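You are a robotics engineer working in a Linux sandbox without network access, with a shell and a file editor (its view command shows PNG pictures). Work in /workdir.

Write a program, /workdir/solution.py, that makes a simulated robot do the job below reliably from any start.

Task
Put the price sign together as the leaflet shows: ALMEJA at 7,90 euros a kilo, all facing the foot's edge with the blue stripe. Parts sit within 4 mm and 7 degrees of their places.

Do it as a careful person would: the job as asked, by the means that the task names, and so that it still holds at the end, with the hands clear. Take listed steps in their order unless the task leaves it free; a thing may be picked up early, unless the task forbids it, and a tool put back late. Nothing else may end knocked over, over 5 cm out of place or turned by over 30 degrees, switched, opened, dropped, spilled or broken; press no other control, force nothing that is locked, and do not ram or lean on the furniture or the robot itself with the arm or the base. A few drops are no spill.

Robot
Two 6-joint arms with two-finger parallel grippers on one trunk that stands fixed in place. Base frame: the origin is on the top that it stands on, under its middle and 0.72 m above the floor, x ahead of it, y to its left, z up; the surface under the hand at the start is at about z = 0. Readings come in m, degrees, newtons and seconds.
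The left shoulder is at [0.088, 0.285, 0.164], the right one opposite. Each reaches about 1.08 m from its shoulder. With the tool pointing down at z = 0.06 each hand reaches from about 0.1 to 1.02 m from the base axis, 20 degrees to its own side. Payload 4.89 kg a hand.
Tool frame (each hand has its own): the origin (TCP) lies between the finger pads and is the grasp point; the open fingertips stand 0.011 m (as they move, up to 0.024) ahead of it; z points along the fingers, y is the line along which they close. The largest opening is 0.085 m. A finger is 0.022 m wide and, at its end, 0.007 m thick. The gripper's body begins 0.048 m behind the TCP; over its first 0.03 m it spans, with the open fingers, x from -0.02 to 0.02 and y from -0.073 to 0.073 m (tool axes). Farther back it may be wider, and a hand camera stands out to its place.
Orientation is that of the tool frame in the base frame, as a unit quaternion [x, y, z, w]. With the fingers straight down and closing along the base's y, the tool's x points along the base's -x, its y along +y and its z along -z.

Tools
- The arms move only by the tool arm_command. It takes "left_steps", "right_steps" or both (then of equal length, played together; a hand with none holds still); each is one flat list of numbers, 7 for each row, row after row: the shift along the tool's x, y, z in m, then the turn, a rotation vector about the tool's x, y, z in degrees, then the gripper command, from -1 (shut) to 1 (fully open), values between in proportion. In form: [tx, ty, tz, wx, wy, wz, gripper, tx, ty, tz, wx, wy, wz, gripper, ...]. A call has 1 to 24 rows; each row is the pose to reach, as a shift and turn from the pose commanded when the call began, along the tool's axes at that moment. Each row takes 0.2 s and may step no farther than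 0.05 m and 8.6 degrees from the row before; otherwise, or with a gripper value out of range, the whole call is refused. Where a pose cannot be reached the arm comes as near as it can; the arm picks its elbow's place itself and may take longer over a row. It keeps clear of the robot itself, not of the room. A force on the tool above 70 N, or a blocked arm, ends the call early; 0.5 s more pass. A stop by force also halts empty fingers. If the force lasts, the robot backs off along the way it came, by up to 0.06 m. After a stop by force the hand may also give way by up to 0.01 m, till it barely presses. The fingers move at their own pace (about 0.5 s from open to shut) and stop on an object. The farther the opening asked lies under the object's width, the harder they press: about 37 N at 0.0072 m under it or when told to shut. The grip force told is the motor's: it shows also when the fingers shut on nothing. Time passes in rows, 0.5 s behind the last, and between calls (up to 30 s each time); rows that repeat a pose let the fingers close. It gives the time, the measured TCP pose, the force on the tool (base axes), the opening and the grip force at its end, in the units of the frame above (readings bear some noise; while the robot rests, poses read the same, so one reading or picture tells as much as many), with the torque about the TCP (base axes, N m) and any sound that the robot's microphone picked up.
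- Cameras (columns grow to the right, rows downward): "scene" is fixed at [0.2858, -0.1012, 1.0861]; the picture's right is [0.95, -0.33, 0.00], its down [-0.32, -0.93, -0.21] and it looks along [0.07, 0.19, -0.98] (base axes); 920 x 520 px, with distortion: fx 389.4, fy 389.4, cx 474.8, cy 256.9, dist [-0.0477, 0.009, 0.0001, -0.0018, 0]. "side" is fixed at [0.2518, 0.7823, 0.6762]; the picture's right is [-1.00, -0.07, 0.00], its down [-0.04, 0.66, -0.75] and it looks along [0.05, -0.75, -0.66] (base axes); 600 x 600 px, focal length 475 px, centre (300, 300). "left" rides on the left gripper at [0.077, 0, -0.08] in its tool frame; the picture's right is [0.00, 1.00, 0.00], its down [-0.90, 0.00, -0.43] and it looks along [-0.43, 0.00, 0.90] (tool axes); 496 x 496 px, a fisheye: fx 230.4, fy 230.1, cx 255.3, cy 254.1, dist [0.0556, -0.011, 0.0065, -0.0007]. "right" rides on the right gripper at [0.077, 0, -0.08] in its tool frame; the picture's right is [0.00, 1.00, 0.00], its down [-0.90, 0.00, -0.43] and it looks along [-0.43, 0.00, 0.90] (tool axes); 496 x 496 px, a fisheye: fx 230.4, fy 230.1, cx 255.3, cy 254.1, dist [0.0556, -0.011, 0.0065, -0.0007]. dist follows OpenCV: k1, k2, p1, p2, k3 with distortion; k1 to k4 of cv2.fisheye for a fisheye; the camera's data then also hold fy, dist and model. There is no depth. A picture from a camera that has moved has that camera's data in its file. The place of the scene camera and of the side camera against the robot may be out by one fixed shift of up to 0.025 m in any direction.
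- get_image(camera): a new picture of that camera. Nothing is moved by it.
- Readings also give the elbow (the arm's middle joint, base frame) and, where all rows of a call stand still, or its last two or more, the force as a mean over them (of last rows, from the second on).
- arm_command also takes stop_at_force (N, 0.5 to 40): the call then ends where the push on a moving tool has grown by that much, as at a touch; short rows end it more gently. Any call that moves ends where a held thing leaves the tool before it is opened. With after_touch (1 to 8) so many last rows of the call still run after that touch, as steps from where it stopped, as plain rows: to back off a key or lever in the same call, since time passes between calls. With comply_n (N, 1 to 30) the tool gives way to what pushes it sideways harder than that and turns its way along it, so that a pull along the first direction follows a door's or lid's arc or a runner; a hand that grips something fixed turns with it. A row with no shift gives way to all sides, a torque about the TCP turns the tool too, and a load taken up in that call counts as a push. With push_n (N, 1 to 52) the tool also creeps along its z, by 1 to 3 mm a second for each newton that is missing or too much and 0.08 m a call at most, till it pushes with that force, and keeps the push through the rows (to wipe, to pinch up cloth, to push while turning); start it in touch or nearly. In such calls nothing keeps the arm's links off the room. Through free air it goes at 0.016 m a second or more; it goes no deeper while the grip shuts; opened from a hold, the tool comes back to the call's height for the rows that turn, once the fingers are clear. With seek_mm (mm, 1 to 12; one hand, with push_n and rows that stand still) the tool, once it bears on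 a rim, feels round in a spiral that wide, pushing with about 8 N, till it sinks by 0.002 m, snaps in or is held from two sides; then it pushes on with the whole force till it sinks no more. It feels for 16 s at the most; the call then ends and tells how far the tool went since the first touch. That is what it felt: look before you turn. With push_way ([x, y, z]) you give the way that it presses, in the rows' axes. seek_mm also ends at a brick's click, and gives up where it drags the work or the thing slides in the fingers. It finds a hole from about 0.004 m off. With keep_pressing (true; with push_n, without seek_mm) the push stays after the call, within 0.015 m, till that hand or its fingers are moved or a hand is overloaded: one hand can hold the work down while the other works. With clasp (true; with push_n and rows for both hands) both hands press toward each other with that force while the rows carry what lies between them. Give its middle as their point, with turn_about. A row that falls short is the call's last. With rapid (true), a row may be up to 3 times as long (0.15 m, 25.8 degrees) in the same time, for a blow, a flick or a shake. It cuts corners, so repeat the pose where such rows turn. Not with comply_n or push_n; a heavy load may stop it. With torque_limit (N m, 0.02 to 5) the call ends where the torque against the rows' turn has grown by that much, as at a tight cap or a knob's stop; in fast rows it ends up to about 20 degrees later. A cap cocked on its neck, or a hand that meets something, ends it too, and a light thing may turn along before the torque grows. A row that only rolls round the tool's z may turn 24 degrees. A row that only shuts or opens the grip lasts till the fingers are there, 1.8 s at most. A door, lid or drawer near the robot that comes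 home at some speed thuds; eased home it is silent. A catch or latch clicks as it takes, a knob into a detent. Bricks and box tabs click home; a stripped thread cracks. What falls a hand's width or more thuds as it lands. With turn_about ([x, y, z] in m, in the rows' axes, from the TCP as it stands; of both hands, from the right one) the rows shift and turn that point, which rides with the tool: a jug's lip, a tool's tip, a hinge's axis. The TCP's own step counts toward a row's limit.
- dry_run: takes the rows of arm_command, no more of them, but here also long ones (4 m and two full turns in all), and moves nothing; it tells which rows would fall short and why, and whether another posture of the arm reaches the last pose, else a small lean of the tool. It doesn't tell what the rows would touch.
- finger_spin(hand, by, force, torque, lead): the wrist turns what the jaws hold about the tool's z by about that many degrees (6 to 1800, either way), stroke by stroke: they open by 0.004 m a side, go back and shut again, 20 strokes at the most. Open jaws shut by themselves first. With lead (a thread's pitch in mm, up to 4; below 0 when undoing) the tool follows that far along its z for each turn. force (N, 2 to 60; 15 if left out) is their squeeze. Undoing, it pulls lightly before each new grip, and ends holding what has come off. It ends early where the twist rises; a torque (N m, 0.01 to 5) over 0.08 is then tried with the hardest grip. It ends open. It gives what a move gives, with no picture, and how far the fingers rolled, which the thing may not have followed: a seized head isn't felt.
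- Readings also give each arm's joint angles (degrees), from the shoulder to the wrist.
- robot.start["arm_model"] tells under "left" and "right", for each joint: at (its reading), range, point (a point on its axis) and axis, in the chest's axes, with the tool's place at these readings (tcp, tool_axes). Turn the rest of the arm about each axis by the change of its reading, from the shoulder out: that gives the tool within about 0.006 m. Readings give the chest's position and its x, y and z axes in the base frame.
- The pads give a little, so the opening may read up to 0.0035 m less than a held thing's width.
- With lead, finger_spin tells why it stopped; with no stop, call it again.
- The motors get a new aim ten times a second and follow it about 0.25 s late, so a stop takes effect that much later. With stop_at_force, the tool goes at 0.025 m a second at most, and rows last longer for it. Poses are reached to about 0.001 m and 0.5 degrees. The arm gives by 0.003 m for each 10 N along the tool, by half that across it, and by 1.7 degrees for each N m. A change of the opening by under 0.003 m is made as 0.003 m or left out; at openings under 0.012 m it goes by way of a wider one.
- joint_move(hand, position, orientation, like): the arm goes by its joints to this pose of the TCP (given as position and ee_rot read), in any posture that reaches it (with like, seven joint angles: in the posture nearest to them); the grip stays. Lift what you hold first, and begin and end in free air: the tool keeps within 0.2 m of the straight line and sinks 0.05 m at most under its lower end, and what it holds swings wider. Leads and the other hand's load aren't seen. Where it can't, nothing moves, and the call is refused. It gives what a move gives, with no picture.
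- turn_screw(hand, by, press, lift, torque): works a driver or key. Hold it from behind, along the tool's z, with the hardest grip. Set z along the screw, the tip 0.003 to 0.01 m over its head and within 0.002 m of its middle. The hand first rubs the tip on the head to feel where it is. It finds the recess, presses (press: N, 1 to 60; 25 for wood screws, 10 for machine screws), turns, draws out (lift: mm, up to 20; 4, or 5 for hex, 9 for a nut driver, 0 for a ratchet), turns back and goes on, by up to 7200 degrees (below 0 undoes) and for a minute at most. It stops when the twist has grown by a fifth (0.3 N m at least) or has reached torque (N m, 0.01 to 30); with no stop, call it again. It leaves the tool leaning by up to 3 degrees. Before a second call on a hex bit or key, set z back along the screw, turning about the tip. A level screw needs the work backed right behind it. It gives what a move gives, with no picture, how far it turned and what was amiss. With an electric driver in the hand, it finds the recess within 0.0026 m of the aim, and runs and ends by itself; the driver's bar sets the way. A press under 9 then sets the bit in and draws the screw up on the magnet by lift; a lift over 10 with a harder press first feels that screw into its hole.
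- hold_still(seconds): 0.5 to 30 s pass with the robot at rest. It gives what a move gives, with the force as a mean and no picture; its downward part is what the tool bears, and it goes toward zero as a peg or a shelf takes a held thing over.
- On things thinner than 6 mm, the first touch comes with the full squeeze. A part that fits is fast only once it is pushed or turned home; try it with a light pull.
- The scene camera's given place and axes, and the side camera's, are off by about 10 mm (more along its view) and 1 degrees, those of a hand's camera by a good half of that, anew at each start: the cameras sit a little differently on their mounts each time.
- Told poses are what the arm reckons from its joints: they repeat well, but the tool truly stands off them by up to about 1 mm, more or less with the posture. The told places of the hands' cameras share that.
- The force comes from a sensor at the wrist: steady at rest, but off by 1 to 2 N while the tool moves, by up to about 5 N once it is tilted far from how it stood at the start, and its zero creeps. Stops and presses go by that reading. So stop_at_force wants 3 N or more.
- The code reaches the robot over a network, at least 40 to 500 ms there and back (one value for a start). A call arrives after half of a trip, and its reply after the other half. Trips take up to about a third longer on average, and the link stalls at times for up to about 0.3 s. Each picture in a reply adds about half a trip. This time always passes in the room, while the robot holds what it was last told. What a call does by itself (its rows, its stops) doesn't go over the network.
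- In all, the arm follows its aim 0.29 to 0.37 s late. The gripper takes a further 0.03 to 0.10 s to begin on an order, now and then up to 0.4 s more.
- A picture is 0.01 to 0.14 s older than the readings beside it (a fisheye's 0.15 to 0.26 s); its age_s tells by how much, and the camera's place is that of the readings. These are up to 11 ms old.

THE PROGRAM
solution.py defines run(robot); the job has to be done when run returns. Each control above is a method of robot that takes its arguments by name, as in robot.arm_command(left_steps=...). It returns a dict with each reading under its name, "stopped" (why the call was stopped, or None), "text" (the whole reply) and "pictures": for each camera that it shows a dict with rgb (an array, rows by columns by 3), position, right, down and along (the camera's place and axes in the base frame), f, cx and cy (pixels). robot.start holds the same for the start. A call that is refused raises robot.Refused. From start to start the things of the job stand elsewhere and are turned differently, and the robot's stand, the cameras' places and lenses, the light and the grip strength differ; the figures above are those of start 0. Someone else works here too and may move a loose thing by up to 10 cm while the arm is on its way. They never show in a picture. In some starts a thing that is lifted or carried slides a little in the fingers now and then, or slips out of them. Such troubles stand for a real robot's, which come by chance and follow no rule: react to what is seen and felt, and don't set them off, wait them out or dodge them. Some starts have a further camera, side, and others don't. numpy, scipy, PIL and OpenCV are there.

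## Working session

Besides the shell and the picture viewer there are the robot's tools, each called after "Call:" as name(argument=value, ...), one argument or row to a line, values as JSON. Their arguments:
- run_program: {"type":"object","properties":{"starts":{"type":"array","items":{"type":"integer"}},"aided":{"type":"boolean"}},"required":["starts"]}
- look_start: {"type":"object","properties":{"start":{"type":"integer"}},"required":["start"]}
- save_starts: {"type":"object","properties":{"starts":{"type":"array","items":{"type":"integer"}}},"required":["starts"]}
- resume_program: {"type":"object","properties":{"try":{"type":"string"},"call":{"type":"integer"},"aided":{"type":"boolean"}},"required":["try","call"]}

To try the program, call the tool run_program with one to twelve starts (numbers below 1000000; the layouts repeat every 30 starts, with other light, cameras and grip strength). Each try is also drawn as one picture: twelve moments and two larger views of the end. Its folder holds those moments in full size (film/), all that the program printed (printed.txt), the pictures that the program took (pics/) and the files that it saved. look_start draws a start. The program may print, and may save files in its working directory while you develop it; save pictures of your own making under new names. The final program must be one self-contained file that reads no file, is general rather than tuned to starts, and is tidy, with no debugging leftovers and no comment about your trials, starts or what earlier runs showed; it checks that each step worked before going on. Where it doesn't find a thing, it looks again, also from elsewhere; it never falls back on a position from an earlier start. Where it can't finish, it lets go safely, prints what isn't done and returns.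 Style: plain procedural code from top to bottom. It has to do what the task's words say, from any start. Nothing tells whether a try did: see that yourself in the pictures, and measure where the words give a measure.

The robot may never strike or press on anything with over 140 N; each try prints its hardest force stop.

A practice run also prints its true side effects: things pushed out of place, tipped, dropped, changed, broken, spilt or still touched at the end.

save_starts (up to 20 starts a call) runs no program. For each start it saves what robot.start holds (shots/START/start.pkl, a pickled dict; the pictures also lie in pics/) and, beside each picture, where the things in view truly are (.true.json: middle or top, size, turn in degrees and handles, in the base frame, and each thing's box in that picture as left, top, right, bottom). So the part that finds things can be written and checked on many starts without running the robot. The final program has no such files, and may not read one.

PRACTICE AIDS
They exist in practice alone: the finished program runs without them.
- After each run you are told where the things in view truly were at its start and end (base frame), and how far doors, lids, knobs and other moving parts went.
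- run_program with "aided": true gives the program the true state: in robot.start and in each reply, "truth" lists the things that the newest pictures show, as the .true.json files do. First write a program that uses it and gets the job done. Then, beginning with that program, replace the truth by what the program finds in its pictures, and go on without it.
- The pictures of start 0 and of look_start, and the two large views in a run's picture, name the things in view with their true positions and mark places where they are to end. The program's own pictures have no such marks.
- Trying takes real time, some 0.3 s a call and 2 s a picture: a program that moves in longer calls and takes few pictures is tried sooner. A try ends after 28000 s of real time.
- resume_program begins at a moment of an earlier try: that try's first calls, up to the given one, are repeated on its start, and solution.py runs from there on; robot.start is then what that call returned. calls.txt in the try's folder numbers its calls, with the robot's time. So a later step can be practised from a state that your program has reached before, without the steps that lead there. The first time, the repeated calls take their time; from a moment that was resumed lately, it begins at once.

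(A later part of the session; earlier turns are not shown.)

```bash
cd /workdir; python3 -c "
import pickle,json,glob
for s in range(30):
    d=pickle.load(open(f'shots/{s}/start.pkl','rb'))
    T={}
    for f in glob.glob(f'shots/{s}/pics/*.true.json'):
        for t in json.load(open(f))['things']: T[t['name']]=t
    P=d['pictures']
    print('=====',s,list(P),d['left_position'],d['right_position'],d['chest position'], P['scene']['position'], P['scene']['f'], P['scene']['rgb'].shape, P['right']['f'],P['right']['rgb'].shape,P['right'].get('model'))
    for n,t in sorted(T.items()): print('   ',n,t['centre'],t['size'],t['yaw'],t['tilt'],t['foot_top_z'])
" > all_truth.txt; grep ===== all_truth.txt; for n in "tile holder" "sign stem" "sign foot" ; do grep "$n" all_truth.txt | cat -n; done
```

```text
===== 0 ['scene', 'right', 'left', 'side'] [0.5821, 0.3909, 0.2919] [0.5567, -0.0701, 0.2596] [0.0001, -0.0, 0.1641] [ 0.2858 -0.1012  1.0861] 389.4 (520, 920, 3) 230.4 (496, 496, 3) fisheye
===== 1 ['scene', 'right', 'left', 'side'] [0.6129, 0.1917, 0.2847] [0.5868, -0.2669, 0.3466] [0.0002, -0.0001, 0.164] [-0.2102  0.0374  1.3421] 635.5 (520, 920, 3) 230.4 (496, 496, 3) fisheye
===== 2 ['scene', 'right', 'left', 'side'] [0.5364, 0.1655, 0.3133] [0.5176, -0.2936, 0.281] [-0.0, -0.0002, 0.164] [ 0.0981 -0.1008  0.996 ] 495.8 (520, 920, 3) 230.4 (496, 496, 3) fisheye
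===== 3 ['scene', 'right', 'left', 'side'] [0.635, 0.4134, 0.3411] [0.6536, -0.2821, 0.2722] [0.0001, 0.0001, 0.1639] [-0.0839 -0.0093  0.805 ] 348.7 (520, 920, 3) 230.4 (496, 496, 3) fisheye
===== 4 ['scene', 'right', 'left', 'side'] [0.664, 0.3679, 0.295] [0.5811, -0.2077, 0.2753] [-0.0, -0.0, 0.1638] [0.1527 0.0903 1.4619] 674.8 (520, 920, 3) 230.4 (496, 496, 3) fisheye
===== 5 ['scene', 'right', 'left', 'side'] [0.6399, 0.2336, 0.2838] [0.6106, -0.2958, 0.2585] [0.0, -0.0, 0.164] [-0.0443 -0.0612  1.0014] 510.4 (520, 920, 3) 230.4 (496, 496, 3) fisheye
===== 6 ['scene', 'right', 'left', 'side'] [0.5419, 0.4637, 0.346] [0.6039, -0.1244, 0.2443] [0.0, 0.0001, 0.1639] [0.0669 0.2584 1.0817] 674.8 (520, 920, 3) 230.4 (496, 496, 3) fisheye
===== 7 ['scene', 'right', 'left', 'side'] [0.6761, 0.3801, 0.2669] [0.5519, -0.1025, 0.2917] [-0.0001, -0.0001, 0.164] [ 0.1216 -0.013   1.0913] 519.2 (520, 920, 3) 230.4 (496, 496, 3) fisheye
===== 8 ['scene', 'right', 'left', 'side'] [0.5287, 0.1876, 0.2762] [0.6533, -0.2819, 0.272] [-0.0001, -0.0001, 0.1638] [ 0.1172 -0.0082  1.0593] 404.4 (520, 920, 3) 230.4 (496, 496, 3) fisheye
===== 9 ['scene', 'right', 'left', 'side'] [0.4686, 0.4675, 0.2961] [0.5975, -0.0845, 0.2461] [0.0001, -0.0001, 0.164] [0.0242 0.0345 1.0357] 468.3 (520, 920, 3) 230.4 (496, 496, 3) fisheye
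===== 10 ['scene', 'right', 'left', 'side'] [0.5329, 0.1753, 0.3085] [0.5193, -0.2127, 0.283] [-0.0, -0.0001, 0.164] [-0.1123  0.1147  1.303 ] 674.8 (520, 920, 3) 230.4 (496, 496, 3) fisheye
===== 11 ['scene', 'right', 'left', 'side'] [0.5377, 0.1588, 0.3131] [0.4975, -0.2594, 0.3395] [0.0002, -0.0, 0.1639] [0.108  0.1013 1.0082] 330.8 (520, 920, 3) 230.4 (496, 496, 3) fisheye
===== 12 ['scene', 'right', 'left', 'side'] [0.5709, 0.4279, 0.2892] [0.5529, -0.0981, 0.3] [0.0001, 0.0001, 0.1639] [-0.0135  0.0188  1.0805] 596.4 (520, 920, 3) 230.4 (496, 496, 3) fisheye
===== 13 ['scene', 'right', 'left', 'side'] [0.6142, 0.2412, 0.2975] [0.5416, -0.145, 0.2906] [-0.0002, -0.0, 0.1641] [0.2028 0.0139 1.0634] 522.3 (520, 920, 3) 230.4 (496, 496, 3) fisheye
===== 14 ['scene', 'right', 'left', 'side'] [0.5945, 0.3789, 0.2688] [0.5277, -0.1912, 0.2595] [-0.0001, -0.0001, 0.164] [ 0.0126 -0.1301  1.081 ] 551.0 (520, 920, 3) 230.4 (496, 496, 3) fisheye
===== 15 ['scene', 'right', 'left', 'side'] [0.5766, 0.4451, 0.262] [0.555, -0.0869, 0.3418] [-0.0, 0.0, 0.1639] [ 0.0366 -0.0671  1.1124] 425.4 (520, 920, 3) 230.4 (496, 496, 3) fisheye
===== 16 ['scene', 'right', 'left', 'side'] [0.5701, 0.2999, 0.3044] [0.5465, -0.1269, 0.2707] [-0.0, 0.0001, 0.1641] [-0.0647  0.0435  1.0498] 579.1 (520, 920, 3) 230.4 (496, 496, 3) fisheye
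===== 17 ['scene', 'right', 'left', 'side'] [0.5372, 0.3119, 0.2443] [0.558, -0.0559, 0.3274] [0.0002, 0.0001, 0.164] [-0.0618  0.0222  1.3822] 654.3 (520, 920, 3) 230.4 (496, 496, 3) fisheye
===== 18 ['scene', 'right', 'left', 'side'] [0.5847, 0.4352, 0.3158] [0.5524, -0.0984, 0.2492] [0.0001, 0.0002, 0.1641] [ 0.2374 -0.0599  1.1306] 422.2 (520, 920, 3) 230.4 (496, 496, 3) fisheye
===== 19 ['scene', 'right', 'left', 'side'] [0.5113, 0.5445, 0.2983] [0.5558, -0.0791, 0.3404] [-0.0001, -0.0, 0.1639] [0.1933 0.1456 1.1356] 466.2 (520, 920, 3) 230.4 (496, 496, 3) fisheye
===== 20 ['scene', 'right', 'left', 'side'] [0.549, 0.4293, 0.29] [0.5582, -0.0557, 0.2421] [0.0002, -0.0001, 0.164] [-0.1183 -0.0275  1.0693] 465.3 (520, 920, 3) 230.4 (496, 496, 3) fisheye
===== 21 ['scene', 'right', 'left', 'side'] [0.624, 0.4882, 0.3258] [0.5565, -0.0707, 0.255] [0.0001, 0.0001, 0.1639] [0.0266 0.0182 1.1052] 490.5 (520, 920, 3) 230.4 (496, 496, 3) fisheye
===== 22 ['scene', 'right', 'left', 'side'] [0.5291, 0.2697, 0.2574] [0.5422, -0.1428, 0.2885] [0.0001, -0.0, 0.1639] [ 0.0496 -0.0023  1.0009] 530.2 (520, 920, 3) 230.4 (496, 496, 3) fisheye
===== 23 ['scene', 'right', 'left', 'side'] [0.6384, 0.3035, 0.2496] [0.499, -0.2564, 0.3471] [-0.0001, -0.0, 0.1639] [-0.0549 -0.1589  1.0166] 503.3 (520, 920, 3) 230.4 (496, 496, 3) fisheye
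===== 24 ['scene', 'right', 'left', 'side'] [0.4872, 0.2783, 0.3488] [0.5554, -0.0775, 0.3069] [-0.0001, -0.0001, 0.164] [0.1072 0.2336 0.9527] 631.9 (520, 920, 3) 230.4 (496, 496, 3) fisheye
===== 25 ['scene', 'right', 'left', 'side'] [0.4729, -0.0473, 0.3023] [0.3133, -0.7859, 0.3272] [0.0001, 0.0001, 0.1641] [ 0.2388 -0.2381  1.1021] 443.1 (520, 920, 3) 230.4 (496, 496, 3) fisheye
===== 26 ['scene', 'right', 'left', 'side'] [0.6722, 0.4313, 0.262] [0.559, -0.0425, 0.2482] [0.0001, 0.0, 0.164] [ 0.1293 -0.0119  1.1146] 495.8 (520, 920, 3) 230.4 (496, 496, 3) fisheye
===== 27 ['scene', 'right', 'left', 'side'] [0.5324, 0.1767, 0.2421] [0.6371, -0.2805, 0.2842] [-0.0001, -0.0, 0.1638] [0.0665 0.0572 0.971 ] 422.3 (520, 920, 3) 230.4 (496, 496, 3) fisheye
===== 28 ['scene', 'right', 'left', 'side'] [0.515, 0.2232, 0.2538] [0.5251, -0.1981, 0.2518] [-0.0001, -0.0, 0.1641] [-0.0578 -0.0041  0.9985] 526.5 (520, 920, 3) 230.4 (496, 496, 3) fisheye
===== 29 ['scene', 'right', 'left', 'side'] [0.5651, 0.4513, 0.2397] [0.5576, -0.0614, 0.2459] [-0.0, 0.0002, 0.164] [-0.0733 -0.0136  0.8138] 372.4 (520, 920, 3) 230.4 (496, 496, 3) fisheye
     1	    tile holder [0.208, -0.255, 0.039] [0.182, 0.048, 0.086] -61.0 59 [-0.012, 0.091]
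     2	    tile holder [0.227, -0.22, 0.043] [0.182, 0.048, 0.086] 112.0 0 [0.0, 0.086]
     3	    tile holder [0.245, -0.303, 0.036] [0.182, 0.048, 0.086] -93.0 82 [0.007, 0.066]
     4	    tile holder [0.056, -0.231, 0.017] [0.182, 0.048, 0.086] -92.0 127 [-0.028, 0.062]
     5	    tile holder [0.202, -0.247, 0.053] [0.182, 0.048, 0.086] -44.0 0 [0.01, 0.096]
     6	    tile holder [0.215, -0.122, 0.043] [0.182, 0.048, 0.086] 22.0 0 [0.0, 0.086]
     7	    tile holder [0.145, -0.233, 0.043] [0.182, 0.048, 0.086] -75.0 0 [0.0, 0.086]
     8	    tile holder [0.235, -0.312, 0.024] [0.182, 0.048, 0.086] 88.0 91 [-0.001, 0.048]
     9	    tile holder [0.181, -0.263, 0.028] [0.182, 0.048, 0.086] 41.0 74 [-0.007, 0.063]
    10	    tile holder [0.113, -0.156, 0.026] [0.182, 0.048, 0.086] 82.0 93 [-0.001, 0.052]
    11	    tile holder [0.267, -0.204, 0.02] [0.182, 0.048, 0.086] -177.0 115 [-0.019, 0.06]
    12	    tile holder [0.33, -0.359, 0.034] [0.182, 0.048, 0.086] -103.0 91 [0.009, 0.058]
    13	    tile holder [0.252, -0.343, 0.053] [0.182, 0.048, 0.086] -135.0 0 [0.01, 0.096]
    14	    tile holder [0.269, -0.316, 0.036] [0.182, 0.048, 0.086] -98.0 82 [0.007, 0.066]
    15	    tile holder [0.224, -0.305, 0.055] [0.182, 0.048, 0.086] -103.0 6 [0.002, 0.107]
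    16	    tile holder [0.125, -0.149, 0.043] [0.182, 0.048, 0.086] 121.0 0 [0.0, 0.086]
    17	    tile holder [0.145, -0.255, 0.043] [0.182, 0.048, 0.086] -76.0 0 [0.0, 0.086]
    18	    tile holder [0.114, -0.185, 0.043] [0.182, 0.048, 0.086] -94.0 0 [0.0, 0.086]
    19	    tile holder [0.174, -0.297, 0.043] [0.182, 0.048, 0.086] -93.0 0 [0.0, 0.086]
    20	    tile holder [0.196, -0.158, 0.033] [0.182, 0.048, 0.086] -47.0 95 [-0.001, 0.067]
    21	    tile holder [0.068, -0.171, 0.024] [0.182, 0.048, 0.086] 87.0 91 [-0.001, 0.048]
    22	    tile holder [0.235, -0.271, 0.053] [0.182, 0.048, 0.086] 120.0 0 [0.01, 0.096]
    23	    tile holder [0.156, -0.163, 0.031] [0.182, 0.048, 0.086] 65.0 100 [-0.001, 0.062]
    24	    tile holder [0.191, -0.225, 0.02] [0.182, 0.048, 0.086] -5.0 117 [-0.021, 0.061]
    25	    tile holder [0.447, -0.094, 0.043] [0.182, 0.048, 0.086] -85.0 0 [0.0, 0.086]
    26	    tile holder [0.212, -0.645, 0.026] [0.182, 0.048, 0.086] 136.0 94 [-0.001, 0.053]
    27	    tile holder [0.547, -0.282, 0.043] [0.182, 0.048, 0.086] 84.0 0 [0.0, 0.086]
    28	    tile holder [0.251, -0.298, 0.053] [0.182, 0.048, 0.086] -79.0 0 [0.01, 0.096]
    29	    tile holder [0.187, -0.212, 0.043] [0.182, 0.048, 0.086] 95.0 0 [0.0, 0.086]
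    30	    tile holder [0.266, -0.225, 0.045] [0.182, 0.048, 0.086] -16.0 9 [-0.011, 0.102]
     1	    sign stem [0.246, -0.069, 0.006] [0.024, 0.012, 0.105] -124.0 90 [0.0, 0.012]
     2	    sign stem [0.182, -0.15, 0.006] [0.024, 0.012, 0.105] -87.0 90 [0.0, 0.012]
     3	    sign stem [0.396, -0.074, 0.006] [0.024, 0.012, 0.105] -115.0 90 [0.0, 0.012]
     4	    sign stem [0.259, -0.093, 0.006] [0.024, 0.012, 0.105] -94.0 90 [0.0, 0.012]
     5	    sign stem [0.326, -0.159, 0.006] [0.024, 0.012, 0.105] -79.0 90 [0.0, 0.012]
     6	    sign stem [0.249, -0.036, 0.006] [0.024, 0.012, 0.105] -69.0 90 [0.0, 0.012]
     7	    sign stem [0.394, -0.1, 0.006] [0.024, 0.012, 0.105] -103.0 90 [0.0, 0.012]
     8	    sign stem [0.423, -0.01, 0.006] [0.024, 0.012, 0.105] -105.0 90 [0.0, 0.012]
     9	    sign stem [0.246, -0.173, 0.006] [0.024, 0.012, 0.105] -95.0 90 [0.0, 0.012]
    10	    sign stem [0.357, -0.087, 0.006] [0.024, 0.012, 0.105] -92.0 90 [0.0, 0.012]
    11	    sign stem [0.354, -0.193, 0.006] [0.024, 0.012, 0.105] -98.0 90 [0.0, 0.012]
    12	    sign stem [0.218, -0.138, 0.006] [0.024, 0.012, 0.105] -90.0 90 [0.0, 0.012]
    13	    sign stem [0.296, -0.086, 0.006] [0.024, 0.012, 0.105] -89.0 90 [0.0, 0.012]
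    14	    sign stem [0.317, -0.091, 0.006] [0.024, 0.012, 0.105] -78.0 90 [0.0, 0.012]
    15	    sign stem [0.289, -0.056, 0.006] [0.024, 0.012, 0.105] -100.0 90 [0.0, 0.012]
    16	    sign stem [0.421, -0.09, 0.006] [0.024, 0.012, 0.105] -121.0 90 [0.0, 0.012]
    17	    sign stem [0.294, -0.154, 0.006] [0.024, 0.012, 0.105] -81.0 90 [0.0, 0.012]
    18	    sign stem [0.341, -0.072, 0.006] [0.024, 0.012, 0.105] -87.0 90 [0.0, 0.012]
    19	    sign stem [0.298, -0.089, 0.006] [0.024, 0.012, 0.105] -87.0 90 [0.0, 0.012]
    20	    sign stem [0.284, -0.064, 0.006] [0.024, 0.012, 0.105] -118.0 90 [0.0, 0.012]
    21	    sign stem [0.339, -0.093, 0.006] [0.024, 0.012, 0.105] -89.0 90 [0.0, 0.012]
    22	    sign stem [0.204, -0.069, 0.006] [0.024, 0.012, 0.105] -78.0 90 [0.0, 0.012]
    23	    sign stem [0.255, -0.139, 0.006] [0.024, 0.012, 0.105] -90.0 90 [0.0, 0.012]
    24	    sign stem [0.258, -0.149, 0.006] [0.024, 0.012, 0.105] -100.0 90 [0.0, 0.012]
    25	    sign stem [0.263, -0.157, 0.006] [0.024, 0.012, 0.105] -93.0 90 [0.0, 0.012]
    26	    sign stem [0.298, -0.265, 0.006] [0.024, 0.012, 0.105] -93.0 90 [0.0, 0.012]
    27	    sign stem [0.376, -0.049, 0.006] [0.024, 0.012, 0.105] -75.0 90 [0.0, 0.012]
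    28	    sign stem [0.301, -0.181, 0.006] [0.024, 0.012, 0.105] -82.0 90 [0.0, 0.012]
    29	    sign stem [0.208, -0.02, 0.006] [0.024, 0.012, 0.105] -105.0 90 [0.0, 0.012]
    30	    sign stem [0.355, -0.074, 0.006] [0.024, 0.012, 0.105] -80.0 90 [0.0, 0.012]
     1	    sign foot [0.311, 0.051, 0.02] [0.17, 0.115, 0.04] -175.0 0 [0.0, 0.04]
     2	    sign foot [0.256, -0.053, 0.02] [0.17, 0.115, 0.04] -178.0 0 [0.0, 0.04]
     3	    sign foot [0.203, -0.052, 0.02] [0.17, 0.115, 0.04] -33.0 0 [0.0, 0.04]
     4	    sign foot [0.251, 0.035, 0.02] [0.17, 0.115, 0.04] -151.0 0 [0.0, 0.04]
     5	    sign foot [0.301, -0.032, 0.02] [0.17, 0.115, 0.04] -167.0 0 [0.0, 0.04]
     6	    sign foot [0.395, -0.076, 0.02] [0.17, 0.115, 0.04] -99.0 0 [0.0, 0.04]
     7	    sign foot [0.298, 0.056, 0.02] [0.17, 0.115, 0.04] 16.0 0 [0.0, 0.04]
     8	    sign foot [0.251, 0.056, 0.02] [0.17, 0.115, 0.04] -164.0 0 [0.0, 0.04]
     9	    sign foot [0.199, -0.042, 0.02] [0.17, 0.115, 0.04] -7.0 0 [0.0, 0.04]
    10	    sign foot [0.283, 0.049, 0.02] [0.17, 0.115, 0.04] 74.0 0 [0.0, 0.04]
    11	    sign foot [0.342, -0.058, 0.02] [0.17, 0.115, 0.04] 44.0 0 [0.0, 0.04]
    12	    sign foot [0.395, -0.057, 0.02] [0.17, 0.115, 0.04] -51.0 0 [0.0, 0.04]
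    13	    sign foot [0.305, 0.048, 0.02] [0.17, 0.115, 0.04] 42.0 0 [0.0, 0.04]
    14	    sign foot [0.324, 0.016, 0.02] [0.17, 0.115, 0.04] -4.0 0 [0.0, 0.04]
    15	    sign foot [0.442, 0.015, 0.02] [0.17, 0.115, 0.04] -95.0 0 [0.0, 0.04]
    16	    sign foot [0.338, 0.072, 0.02] [0.17, 0.115, 0.04] -12.0 0 [0.0, 0.04]
    17	    sign foot [0.344, 0.002, 0.02] [0.17, 0.115, 0.04] -146.0 0 [0.0, 0.04]
    18	    sign foot [0.292, 0.038, 0.02] [0.17, 0.115, 0.04] 169.0 0 [0.0, 0.04]
    19	    sign foot [0.28, 0.035, 0.02] [0.17, 0.115, 0.04] 158.0 0 [0.0, 0.04]
    20	    sign foot [0.292, 0.077, 0.02] [0.17, 0.115, 0.04] -172.0 0 [0.0, 0.04]
    21	    sign foot [0.355, 0.009, 0.02] [0.17, 0.115, 0.04] -173.0 0 [0.0, 0.04]
    22	    sign foot [0.43, 0.046, 0.02] [0.17, 0.115, 0.04] -108.0 0 [0.0, 0.04]
    23	    sign foot [0.284, -0.007, 0.02] [0.17, 0.115, 0.04] 58.0 0 [0.0, 0.04]
    24	    sign foot [0.227, -0.043, 0.02] [0.17, 0.115, 0.04] 5.0 0 [0.0, 0.04]
    25	    sign foot [0.265, -0.009, 0.02] [0.17, 0.115, 0.04] 63.0 0 [0.0, 0.04]
    26	    sign foot [0.244, -0.151, 0.02] [0.17, 0.115, 0.04] 5.0 0 [0.0, 0.04]
    27	    sign foot [0.214, 0.08, 0.02] [0.17, 0.115, 0.04] 173.0 0 [0.0, 0.04]
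    28	    sign foot [0.244, -0.044, 0.02] [0.17, 0.115, 0.04] 171.0 0 [0.0, 0.04]
    29	    sign foot [0.433, -0.016, 0.02] [0.17, 0.115, 0.04] -89.0 0 [0.0, 0.04]
    30	    sign foot [0.258, 0.048, 0.02] [0.17, 0.115, 0.04] -175.0 0 [0.0, 0.04]
```

```bash
cd /workdir; for n in "plate block" "tile block" "leaflet" ; do grep "$n" all_truth.txt | cat -n | cut -c1-100; done; sed -n 1,32p all_truth.txt | cut -c1-110
```

```text
     1	    plate block [0.337, -0.227, 0.02] [0.2, 0.25, 0.04] -91.0 0 [0.0, 0.04]
     2	    plate block [0.283, -0.347, 0.02] [0.2, 0.25, 0.04] -93.0 0 [0.0, 0.04]
     3	    plate block [0.294, -0.325, 0.02] [0.2, 0.25, 0.04] -85.0 0 [0.0, 0.04]
     4	    plate block [0.34, -0.322, 0.02] [0.2, 0.25, 0.04] -92.0 0 [0.0, 0.04]
     5	    plate block [0.347, -0.271, 0.02] [0.2, 0.25, 0.04] -99.0 0 [0.0, 0.04]
     6	    plate block [0.425, -0.263, 0.02] [0.2, 0.25, 0.04] -89.0 0 [0.0, 0.04]
     7	    plate block [0.341, -0.395, 0.02] [0.2, 0.25, 0.04] -103.0 0 [0.0, 0.04]
     8	    plate block [0.253, -0.243, 0.02] [0.2, 0.25, 0.04] -97.0 0 [0.0, 0.04]
     9	    plate block [0.404, -0.374, 0.02] [0.2, 0.25, 0.04] -84.0 0 [0.0, 0.04]
    10	    plate block [0.389, -0.293, 0.02] [0.2, 0.25, 0.04] -88.0 0 [0.0, 0.04]
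    11	    plate block [0.344, -0.241, 0.02] [0.2, 0.25, 0.04] -79.0 0 [0.0, 0.04]
    12	    plate block [0.322, -0.251, 0.02] [0.2, 0.25, 0.04] -100.0 0 [0.0, 0.04]
    13	    plate block [0.343, -0.253, 0.02] [0.2, 0.25, 0.04] -88.0 0 [0.0, 0.04]
    14	    plate block [0.315, -0.341, 0.02] [0.2, 0.25, 0.04] -106.0 0 [0.0, 0.04]
    15	    plate block [0.329, -0.232, 0.02] [0.2, 0.25, 0.04] -93.0 0 [0.0, 0.04]
    16	    plate block [0.274, -0.27, 0.02] [0.2, 0.25, 0.04] -112.0 0 [0.0, 0.04]
    17	    plate block [0.341, -0.242, 0.02] [0.2, 0.25, 0.04] -102.0 0 [0.0, 0.04]
    18	    plate block [0.277, -0.297, 0.02] [0.2, 0.25, 0.04] -102.0 0 [0.0, 0.04]
    19	    plate block [0.311, -0.322, 0.02] [0.2, 0.25, 0.04] -86.0 0 [0.0, 0.04]
    20	    plate block [0.33, -0.311, 0.02] [0.2, 0.25, 0.04] -96.0 0 [0.0, 0.04]
    21	    plate block [0.295, -0.489, 0.02] [0.2, 0.25, 0.04] -62.0 0 [0.0, 0.04]
    22	    plate block [0.389, -0.27, 0.02] [0.2, 0.25, 0.04] -86.0 0 [0.0, 0.04]
    23	    plate block [0.322, -0.369, 0.02] [0.2, 0.25, 0.04] -76.0 0 [0.0, 0.04]
    24	    plate block [0.332, -0.257, 0.02] [0.2, 0.25, 0.04] -77.0 0 [0.0, 0.04]
    25	    plate block [0.444, -0.265, 0.02] [0.2, 0.25, 0.04] -90.0 0 [0.0, 0.04]
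     1	    tile block [0.29, 0.253, 0.011] [0.14, 0.22, 0.021] -63.0 0 [0.0, 0.021]
     2	    tile block [0.38, 0.168, 0.011] [0.14, 0.22, 0.021] -95.0 0 [0.0, 0.021]
     3	    tile block [0.381, 0.171, 0.011] [0.14, 0.22, 0.021] -89.0 0 [0.0, 0.021]
     4	    tile block [0.318, 0.119, 0.011] [0.14, 0.22, 0.021] -88.0 0 [0.0, 0.021]
     5	    tile block [0.37, 0.267, 0.011] [0.14, 0.22, 0.021] -94.0 0 [0.0, 0.021]
     6	    tile block [0.383, 0.258, 0.011] [0.14, 0.22, 0.021] -87.0 0 [0.0, 0.021]
     7	    tile block [0.269, 0.174, 0.011] [0.14, 0.22, 0.021] -109.0 0 [0.0, 0.021]
     8	    tile block [0.386, 0.267, 0.011] [0.14, 0.22, 0.021] -111.0 0 [0.0, 0.021]
     9	    tile block [0.285, 0.163, 0.011] [0.14, 0.22, 0.021] -96.0 0 [0.0, 0.021]
    10	    tile block [0.24, 0.156, 0.011] [0.14, 0.22, 0.021] -85.0 0 [0.0, 0.021]
    11	    tile block [0.307, 0.245, 0.011] [0.14, 0.22, 0.021] -86.0 0 [0.0, 0.021]
    12	    tile block [0.286, 0.177, 0.011] [0.14, 0.22, 0.021] -90.0 0 [0.0, 0.021]
    13	    tile block [0.361, 0.274, 0.011] [0.14, 0.22, 0.021] -70.0 0 [0.0, 0.021]
    14	    tile block [0.296, 0.202, 0.011] [0.14, 0.22, 0.021] -98.0 0 [0.0, 0.021]
    15	    tile block [0.379, 0.2, 0.011] [0.14, 0.22, 0.021] -88.0 0 [0.0, 0.021]
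    16	    tile block [0.351, 0.259, 0.011] [0.14, 0.22, 0.021] -98.0 0 [0.0, 0.021]
    17	    tile block [0.281, 0.24, 0.011] [0.14, 0.22, 0.021] -57.0 0 [0.0, 0.021]
    18	    tile block [0.315, 0.215, 0.011] [0.14, 0.22, 0.021] -90.0 0 [0.0, 0.021]
    19	    tile block [0.336, 0.213, 0.011] [0.14, 0.22, 0.021] -103.0 0 [0.0, 0.021]
    20	    tile block [0.336, 0.069, 0.011] [0.14, 0.22, 0.021] -102.0 0 [0.0, 0.021]
    21	    tile block [0.366, 0.253, 0.011] [0.14, 0.22, 0.021] -89.0 0 [0.0, 0.021]
    22	    tile block [0.35, 0.16, 0.011] [0.14, 0.22, 0.021] -88.0 0 [0.0, 0.021]
    23	    tile block [0.222, 0.121, 0.011] [0.14, 0.22, 0.021] -102.0 0 [0.0, 0.021]
     1	    leaflet [0.575, 0.195, 0.133] [0.42, 0.193, 0.265] -102.0 0 [0.0, 0.265]
     2	    leaflet [0.613, -0.149, 0.133] [0.42, 0.193, 0.265] -93.0 0 [0.0, 0.265]
     3	    leaflet [0.594, -0.14, 0.133] [0.42, 0.193, 0.265] -91.0 0 [0.0, 0.265]
     4	    leaflet [0.618, -0.03, 0.133] [0.42, 0.193, 0.265] -88.0 0 [0.0, 0.265]
     5	    leaflet [0.605, 0.003, 0.133] [0.42, 0.193, 0.265] -90.0 0 [0.0, 0.265]
     6	    leaflet [0.579, 0.02, 0.133] [0.42, 0.193, 0.265] -90.0 0 [0.0, 0.265]
     7	    leaflet [0.608, 0.093, 0.133] [0.42, 0.193, 0.265] -89.0 0 [0.0, 0.265]
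     8	    leaflet [0.629, 0.07, 0.133] [0.42, 0.193, 0.265] -90.0 0 [0.0, 0.265]
     9	    leaflet [0.57, -0.008, 0.133] [0.42, 0.193, 0.265] -85.0 0 [0.0, 0.265]
    10	    leaflet [0.629, 0.07, 0.133] [0.42, 0.193, 0.265] -90.0 0 [0.0, 0.265]
    11	    leaflet [0.605, -0.012, 0.133] [0.42, 0.193, 0.265] -87.0 0 [0.0, 0.265]
    12	    leaflet [0.611, -0.032, 0.133] [0.42, 0.193, 0.265] -90.0 0 [0.0, 0.265]
    13	    leaflet [0.598, 0.115, 0.133] [0.42, 0.193, 0.265] -86.0 0 [0.0, 0.265]
    14	    leaflet [0.596, 0.011, 0.133] [0.42, 0.193, 0.265] -87.0 0 [0.0, 0.265]
    15	    leaflet [0.627, 0.063, 0.133] [0.42, 0.193, 0.265] -90.0 0 [0.0, 0.265]
    16	    leaflet [0.616, 0.029, 0.133] [0.42, 0.193, 0.265] -91.0 0 [0.0, 0.265]
    17	    leaflet [0.593, 0.084, 0.133] [0.42, 0.193, 0.265] -90.0 0 [0.0, 0.265]
    18	    leaflet [0.615, 0.057, 0.133] [0.42, 0.193, 0.265] -88.0 0 [0.0, 0.265]
    19	    leaflet [0.619, 0.13, 0.133] [0.42, 0.193, 0.265] -93.0 0 [0.0, 0.265]
    20	    leaflet [0.589, -0.006, 0.133] [0.42, 0.193, 0.265] -94.0 0 [0.0, 0.265]
    21	    leaflet [0.599, 0.181, 0.133] [0.42, 0.193, 0.265] -87.0 0 [0.0, 0.265]
    22	    leaflet [0.631, 0.012, 0.133] [0.42, 0.193, 0.265] -89.0 0 [0.0, 0.265]
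    23	    leaflet [0.554, 0.131, 0.133] [0.42, 0.193, 0.265] -92.0 0 [0.0, 0.265]
    24	    leaflet [0.557, 0.127, 0.133] [0.42, 0.193, 0.265] -88.0 0 [0.0, 0.265]
    25	    leaflet [0.621, -0.001, 0.133] [0.42, 0.193, 0.265] -89.0 0 [0.0, 0.265]
    26	    leaflet [0.581, -0.16, 0.133] [0.42, 0.193, 0.265] -91.0 0 [0.0, 0.265]
    27	    leaflet [0.61, 0.109, 0.133] [0.42, 0.193, 0.265] -94.0 0 [0.0, 0.265]
    28	    leaflet [0.628, -0.012, 0.133] [0.42, 0.193, 0.265] -89.0 0 [0.0, 0.265]
    29	    leaflet [0.622, 0.123, 0.133] [0.42, 0.193, 0.265] -89.0 0 [0.0, 0.265]
    30	    leaflet [0.587, 0.156, 0.133] [0.42, 0.193, 0.265] -81.0 0 [0.0, 0.265]
===== 0 ['scene', 'right', 'left', 'side'] [0.5821, 0.3909, 0.2919] [0.5567, -0.0701, 0.2596] [0.0001, -0.0, 0
    clam name plate [0.432, -0.229, 0.033] [0.17, 0.006, 0.046] -91.0 0 [0.01, 0.056]
    kilo tile [0.274, 0.286, 0.044] [0.041, 0.006, 0.065] -63.0 0 [0.012, 0.077]
    leaflet [0.575, 0.195, 0.133] [0.42, 0.193, 0.265] -102.0 0 [0.0, 0.265]
    mussel name plate [0.347, -0.227, 0.033] [0.17, 0.006, 0.046] -91.0 0 [0.01, 0.056]
    nine tile [0.383, 0.258, 0.044] [0.041, 0.006, 0.065] -63.0 0 [0.012, 0.077]
    plate block [0.337, -0.227, 0.02] [0.2, 0.25, 0.04] -91.0 0 [0.0, 0.04]
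    seven tile [0.307, 0.22, 0.044] [0.041, 0.006, 0.065] -63.0 0 [0.012, 0.077]
    sign foot [0.311, 0.051, 0.02] [0.17, 0.115, 0.04] -175.0 0 [0.0, 0.04]
    sign stem [0.246, -0.069, 0.006] [0.024, 0.012, 0.105] -124.0 90 [0.0, 0.012]
    tile block [0.29, 0.253, 0.011] [0.14, 0.22, 0.021] -63.0 0 [0.0, 0.021]
    tile holder [0.208, -0.255, 0.039] [0.182, 0.048, 0.086] -61.0 59 [-0.012, 0.091]
    two tile [0.35, 0.324, 0.044] [0.041, 0.006, 0.065] -63.0 0 [0.012, 0.077]
    zero tile [0.198, 0.248, 0.044] [0.041, 0.006, 0.065] -63.0 0 [0.012, 0.077]
===== 1 ['scene', 'right', 'left', 'side'] [0.6129, 0.1917, 0.2847] [0.5868, -0.2669, 0.3466] [0.0002, -0.0001
    clam name plate [0.378, -0.396, 0.033] [0.17, 0.006, 0.046] -105.0 0 [0.01, 0.056]
    kilo tile [0.225, 0.173, 0.044] [0.041, 0.006, 0.065] -75.0 0 [0.012, 0.077]
    leaflet [0.613, -0.149, 0.133] [0.42, 0.193, 0.265] -93.0 0 [0.0, 0.265]
    mussel name plate [0.296, -0.373, 0.033] [0.17, 0.006, 0.046] -105.0 0 [0.01, 0.056]
    nine tile [0.326, 0.123, 0.044] [0.041, 0.006, 0.065] -75.0 0 [0.012, 0.077]
    seven tile [0.244, 0.101, 0.044] [0.041, 0.006, 0.065] -75.0 0 [0.012, 0.077]
    sign foot [0.256, -0.053, 0.02] [0.17, 0.115, 0.04] -178.0 0 [0.0, 0.04]
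    sign stem [0.182, -0.15, 0.006] [0.024, 0.012, 0.105] -87.0 90 [0.0, 0.012]
    tile holder [0.227, -0.22, 0.043] [0.182, 0.048, 0.086] 112.0 0 [0.0, 0.086]
    two tile [0.307, 0.195, 0.044] [0.041, 0.006, 0.065] -75.0 0 [0.012, 0.077]
    zero tile [0.143, 0.15, 0.044] [0.041, 0.006, 0.065] -75.0 0 [0.012, 0.077]
===== 2 ['scene', 'right', 'left', 'side'] [0.5364, 0.1655, 0.3133] [0.5176, -0.2936, 0.281] [-0.0, -0.0002, 0
    clam name plate [0.378, -0.352, 0.033] [0.17, 0.006, 0.046] -93.0 0 [0.01, 0.056]
    four tile [0.292, 0.139, 0.044] [0.041, 0.006, 0.065] -95.0 0 [0.012, 0.077]
    kilo tile [0.383, 0.205, 0.044] [0.041, 0.006, 0.065] -95.0 0 [0.012, 0.077]
    leaflet [0.594, -0.14, 0.133] [0.42, 0.193, 0.265] -91.0 0 [0.0, 0.265]
    mussel name plate [0.297, -0.348, 0.033] [0.17, 0.006, 0.046] -93.0 11 [0.01, 0.056]
```

```bash
cd /workdir; cat > lib_cam.py <<'EOF'
import numpy as np, cv2, json, pickle, glob
def project(cam, P):
    P=np.asarray(P,float).reshape(-1,3)-np.asarray(cam['position'])
    X=P@np.asarray(cam['right']); Y=P@np.asarray(cam['down']); Z=P@np.asarray(cam['along'])
    f=cam['f']; fy=cam.get('fy',f); d=cam.get('dist')
    if cam.get('model')=='fisheye':
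        r=np.hypot(X,Y); th=np.arctan2(r,Z); t2=th*th
        td=th*(1+t2*(d[0]+t2*(d[1]+t2*(d[2]+t2*d[3]))))
        s=td/np.maximum(r,1e-12)
        return np.c_[cam['cx']+f*X*s, cam['cy']+fy*Y*s]
    x=X/Z;y=Y/Z
    if d is not None:
        r2=x*x+y*y; k=1+r2*(d[0]+r2*(d[1]+r2*d[4]))
        x,y=x*k+2*d[2]*x*y+d[3]*(r2+2*x*x), y*k+d[2]*(r2+2*y*y)+2*d[3]*x*y
    return np.c_[cam['cx']+f*x, cam['cy']+fy*y]
def ortho(cam, x0,x1,y0,y1,z,res):
    xs=np.arange(x1,x0,-res); ys=np.arange(y1,y0,-res)
    X,Y=np.meshgrid(xs,ys,indexing='ij')
    uv=project(cam,np.c_[X.ravel(),Y.ravel(),np.full(X.size,z)]).reshape(X.shape+(2,)).astype(np.float32)
    return cv2.remap(np.ascontiguousarray(cam['rgb']),uv[...,0],uv[...,1],cv2.INTER_CUBIC)
def load_start(s):
    d=pickle.load(open(f'/workdir/shots/{s}/start.pkl','rb'))
    T={}
    for f in glob.glob(f'/workdir/shots/{s}/pics/*.true.json'):
        for t in json.load(open(f))['things']: T[t['name']]=t
    return d,T
EOF
python3 -c "
from lib_cam import *
for k in range(2):
    tiles=[]
    for s in range(k*15,k*15+15):
        d,T=load_start(s)
        o=ortho(d['pictures']['scene'],-0.05,0.65,-0.55,0.45,0.01,0.0016)
        cv2.putText(o,str(s),(5,25),0,0.9,(255,255,0),2)
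        tiles.append(o)
    W=np.vstack([np.hstack(tiles[i*3:i*3+3]) for i in range(5)])
    cv2.imwrite(f'tmp/ortho{k}.png',W[...,::-1])
"
```

```text
(no output)
```

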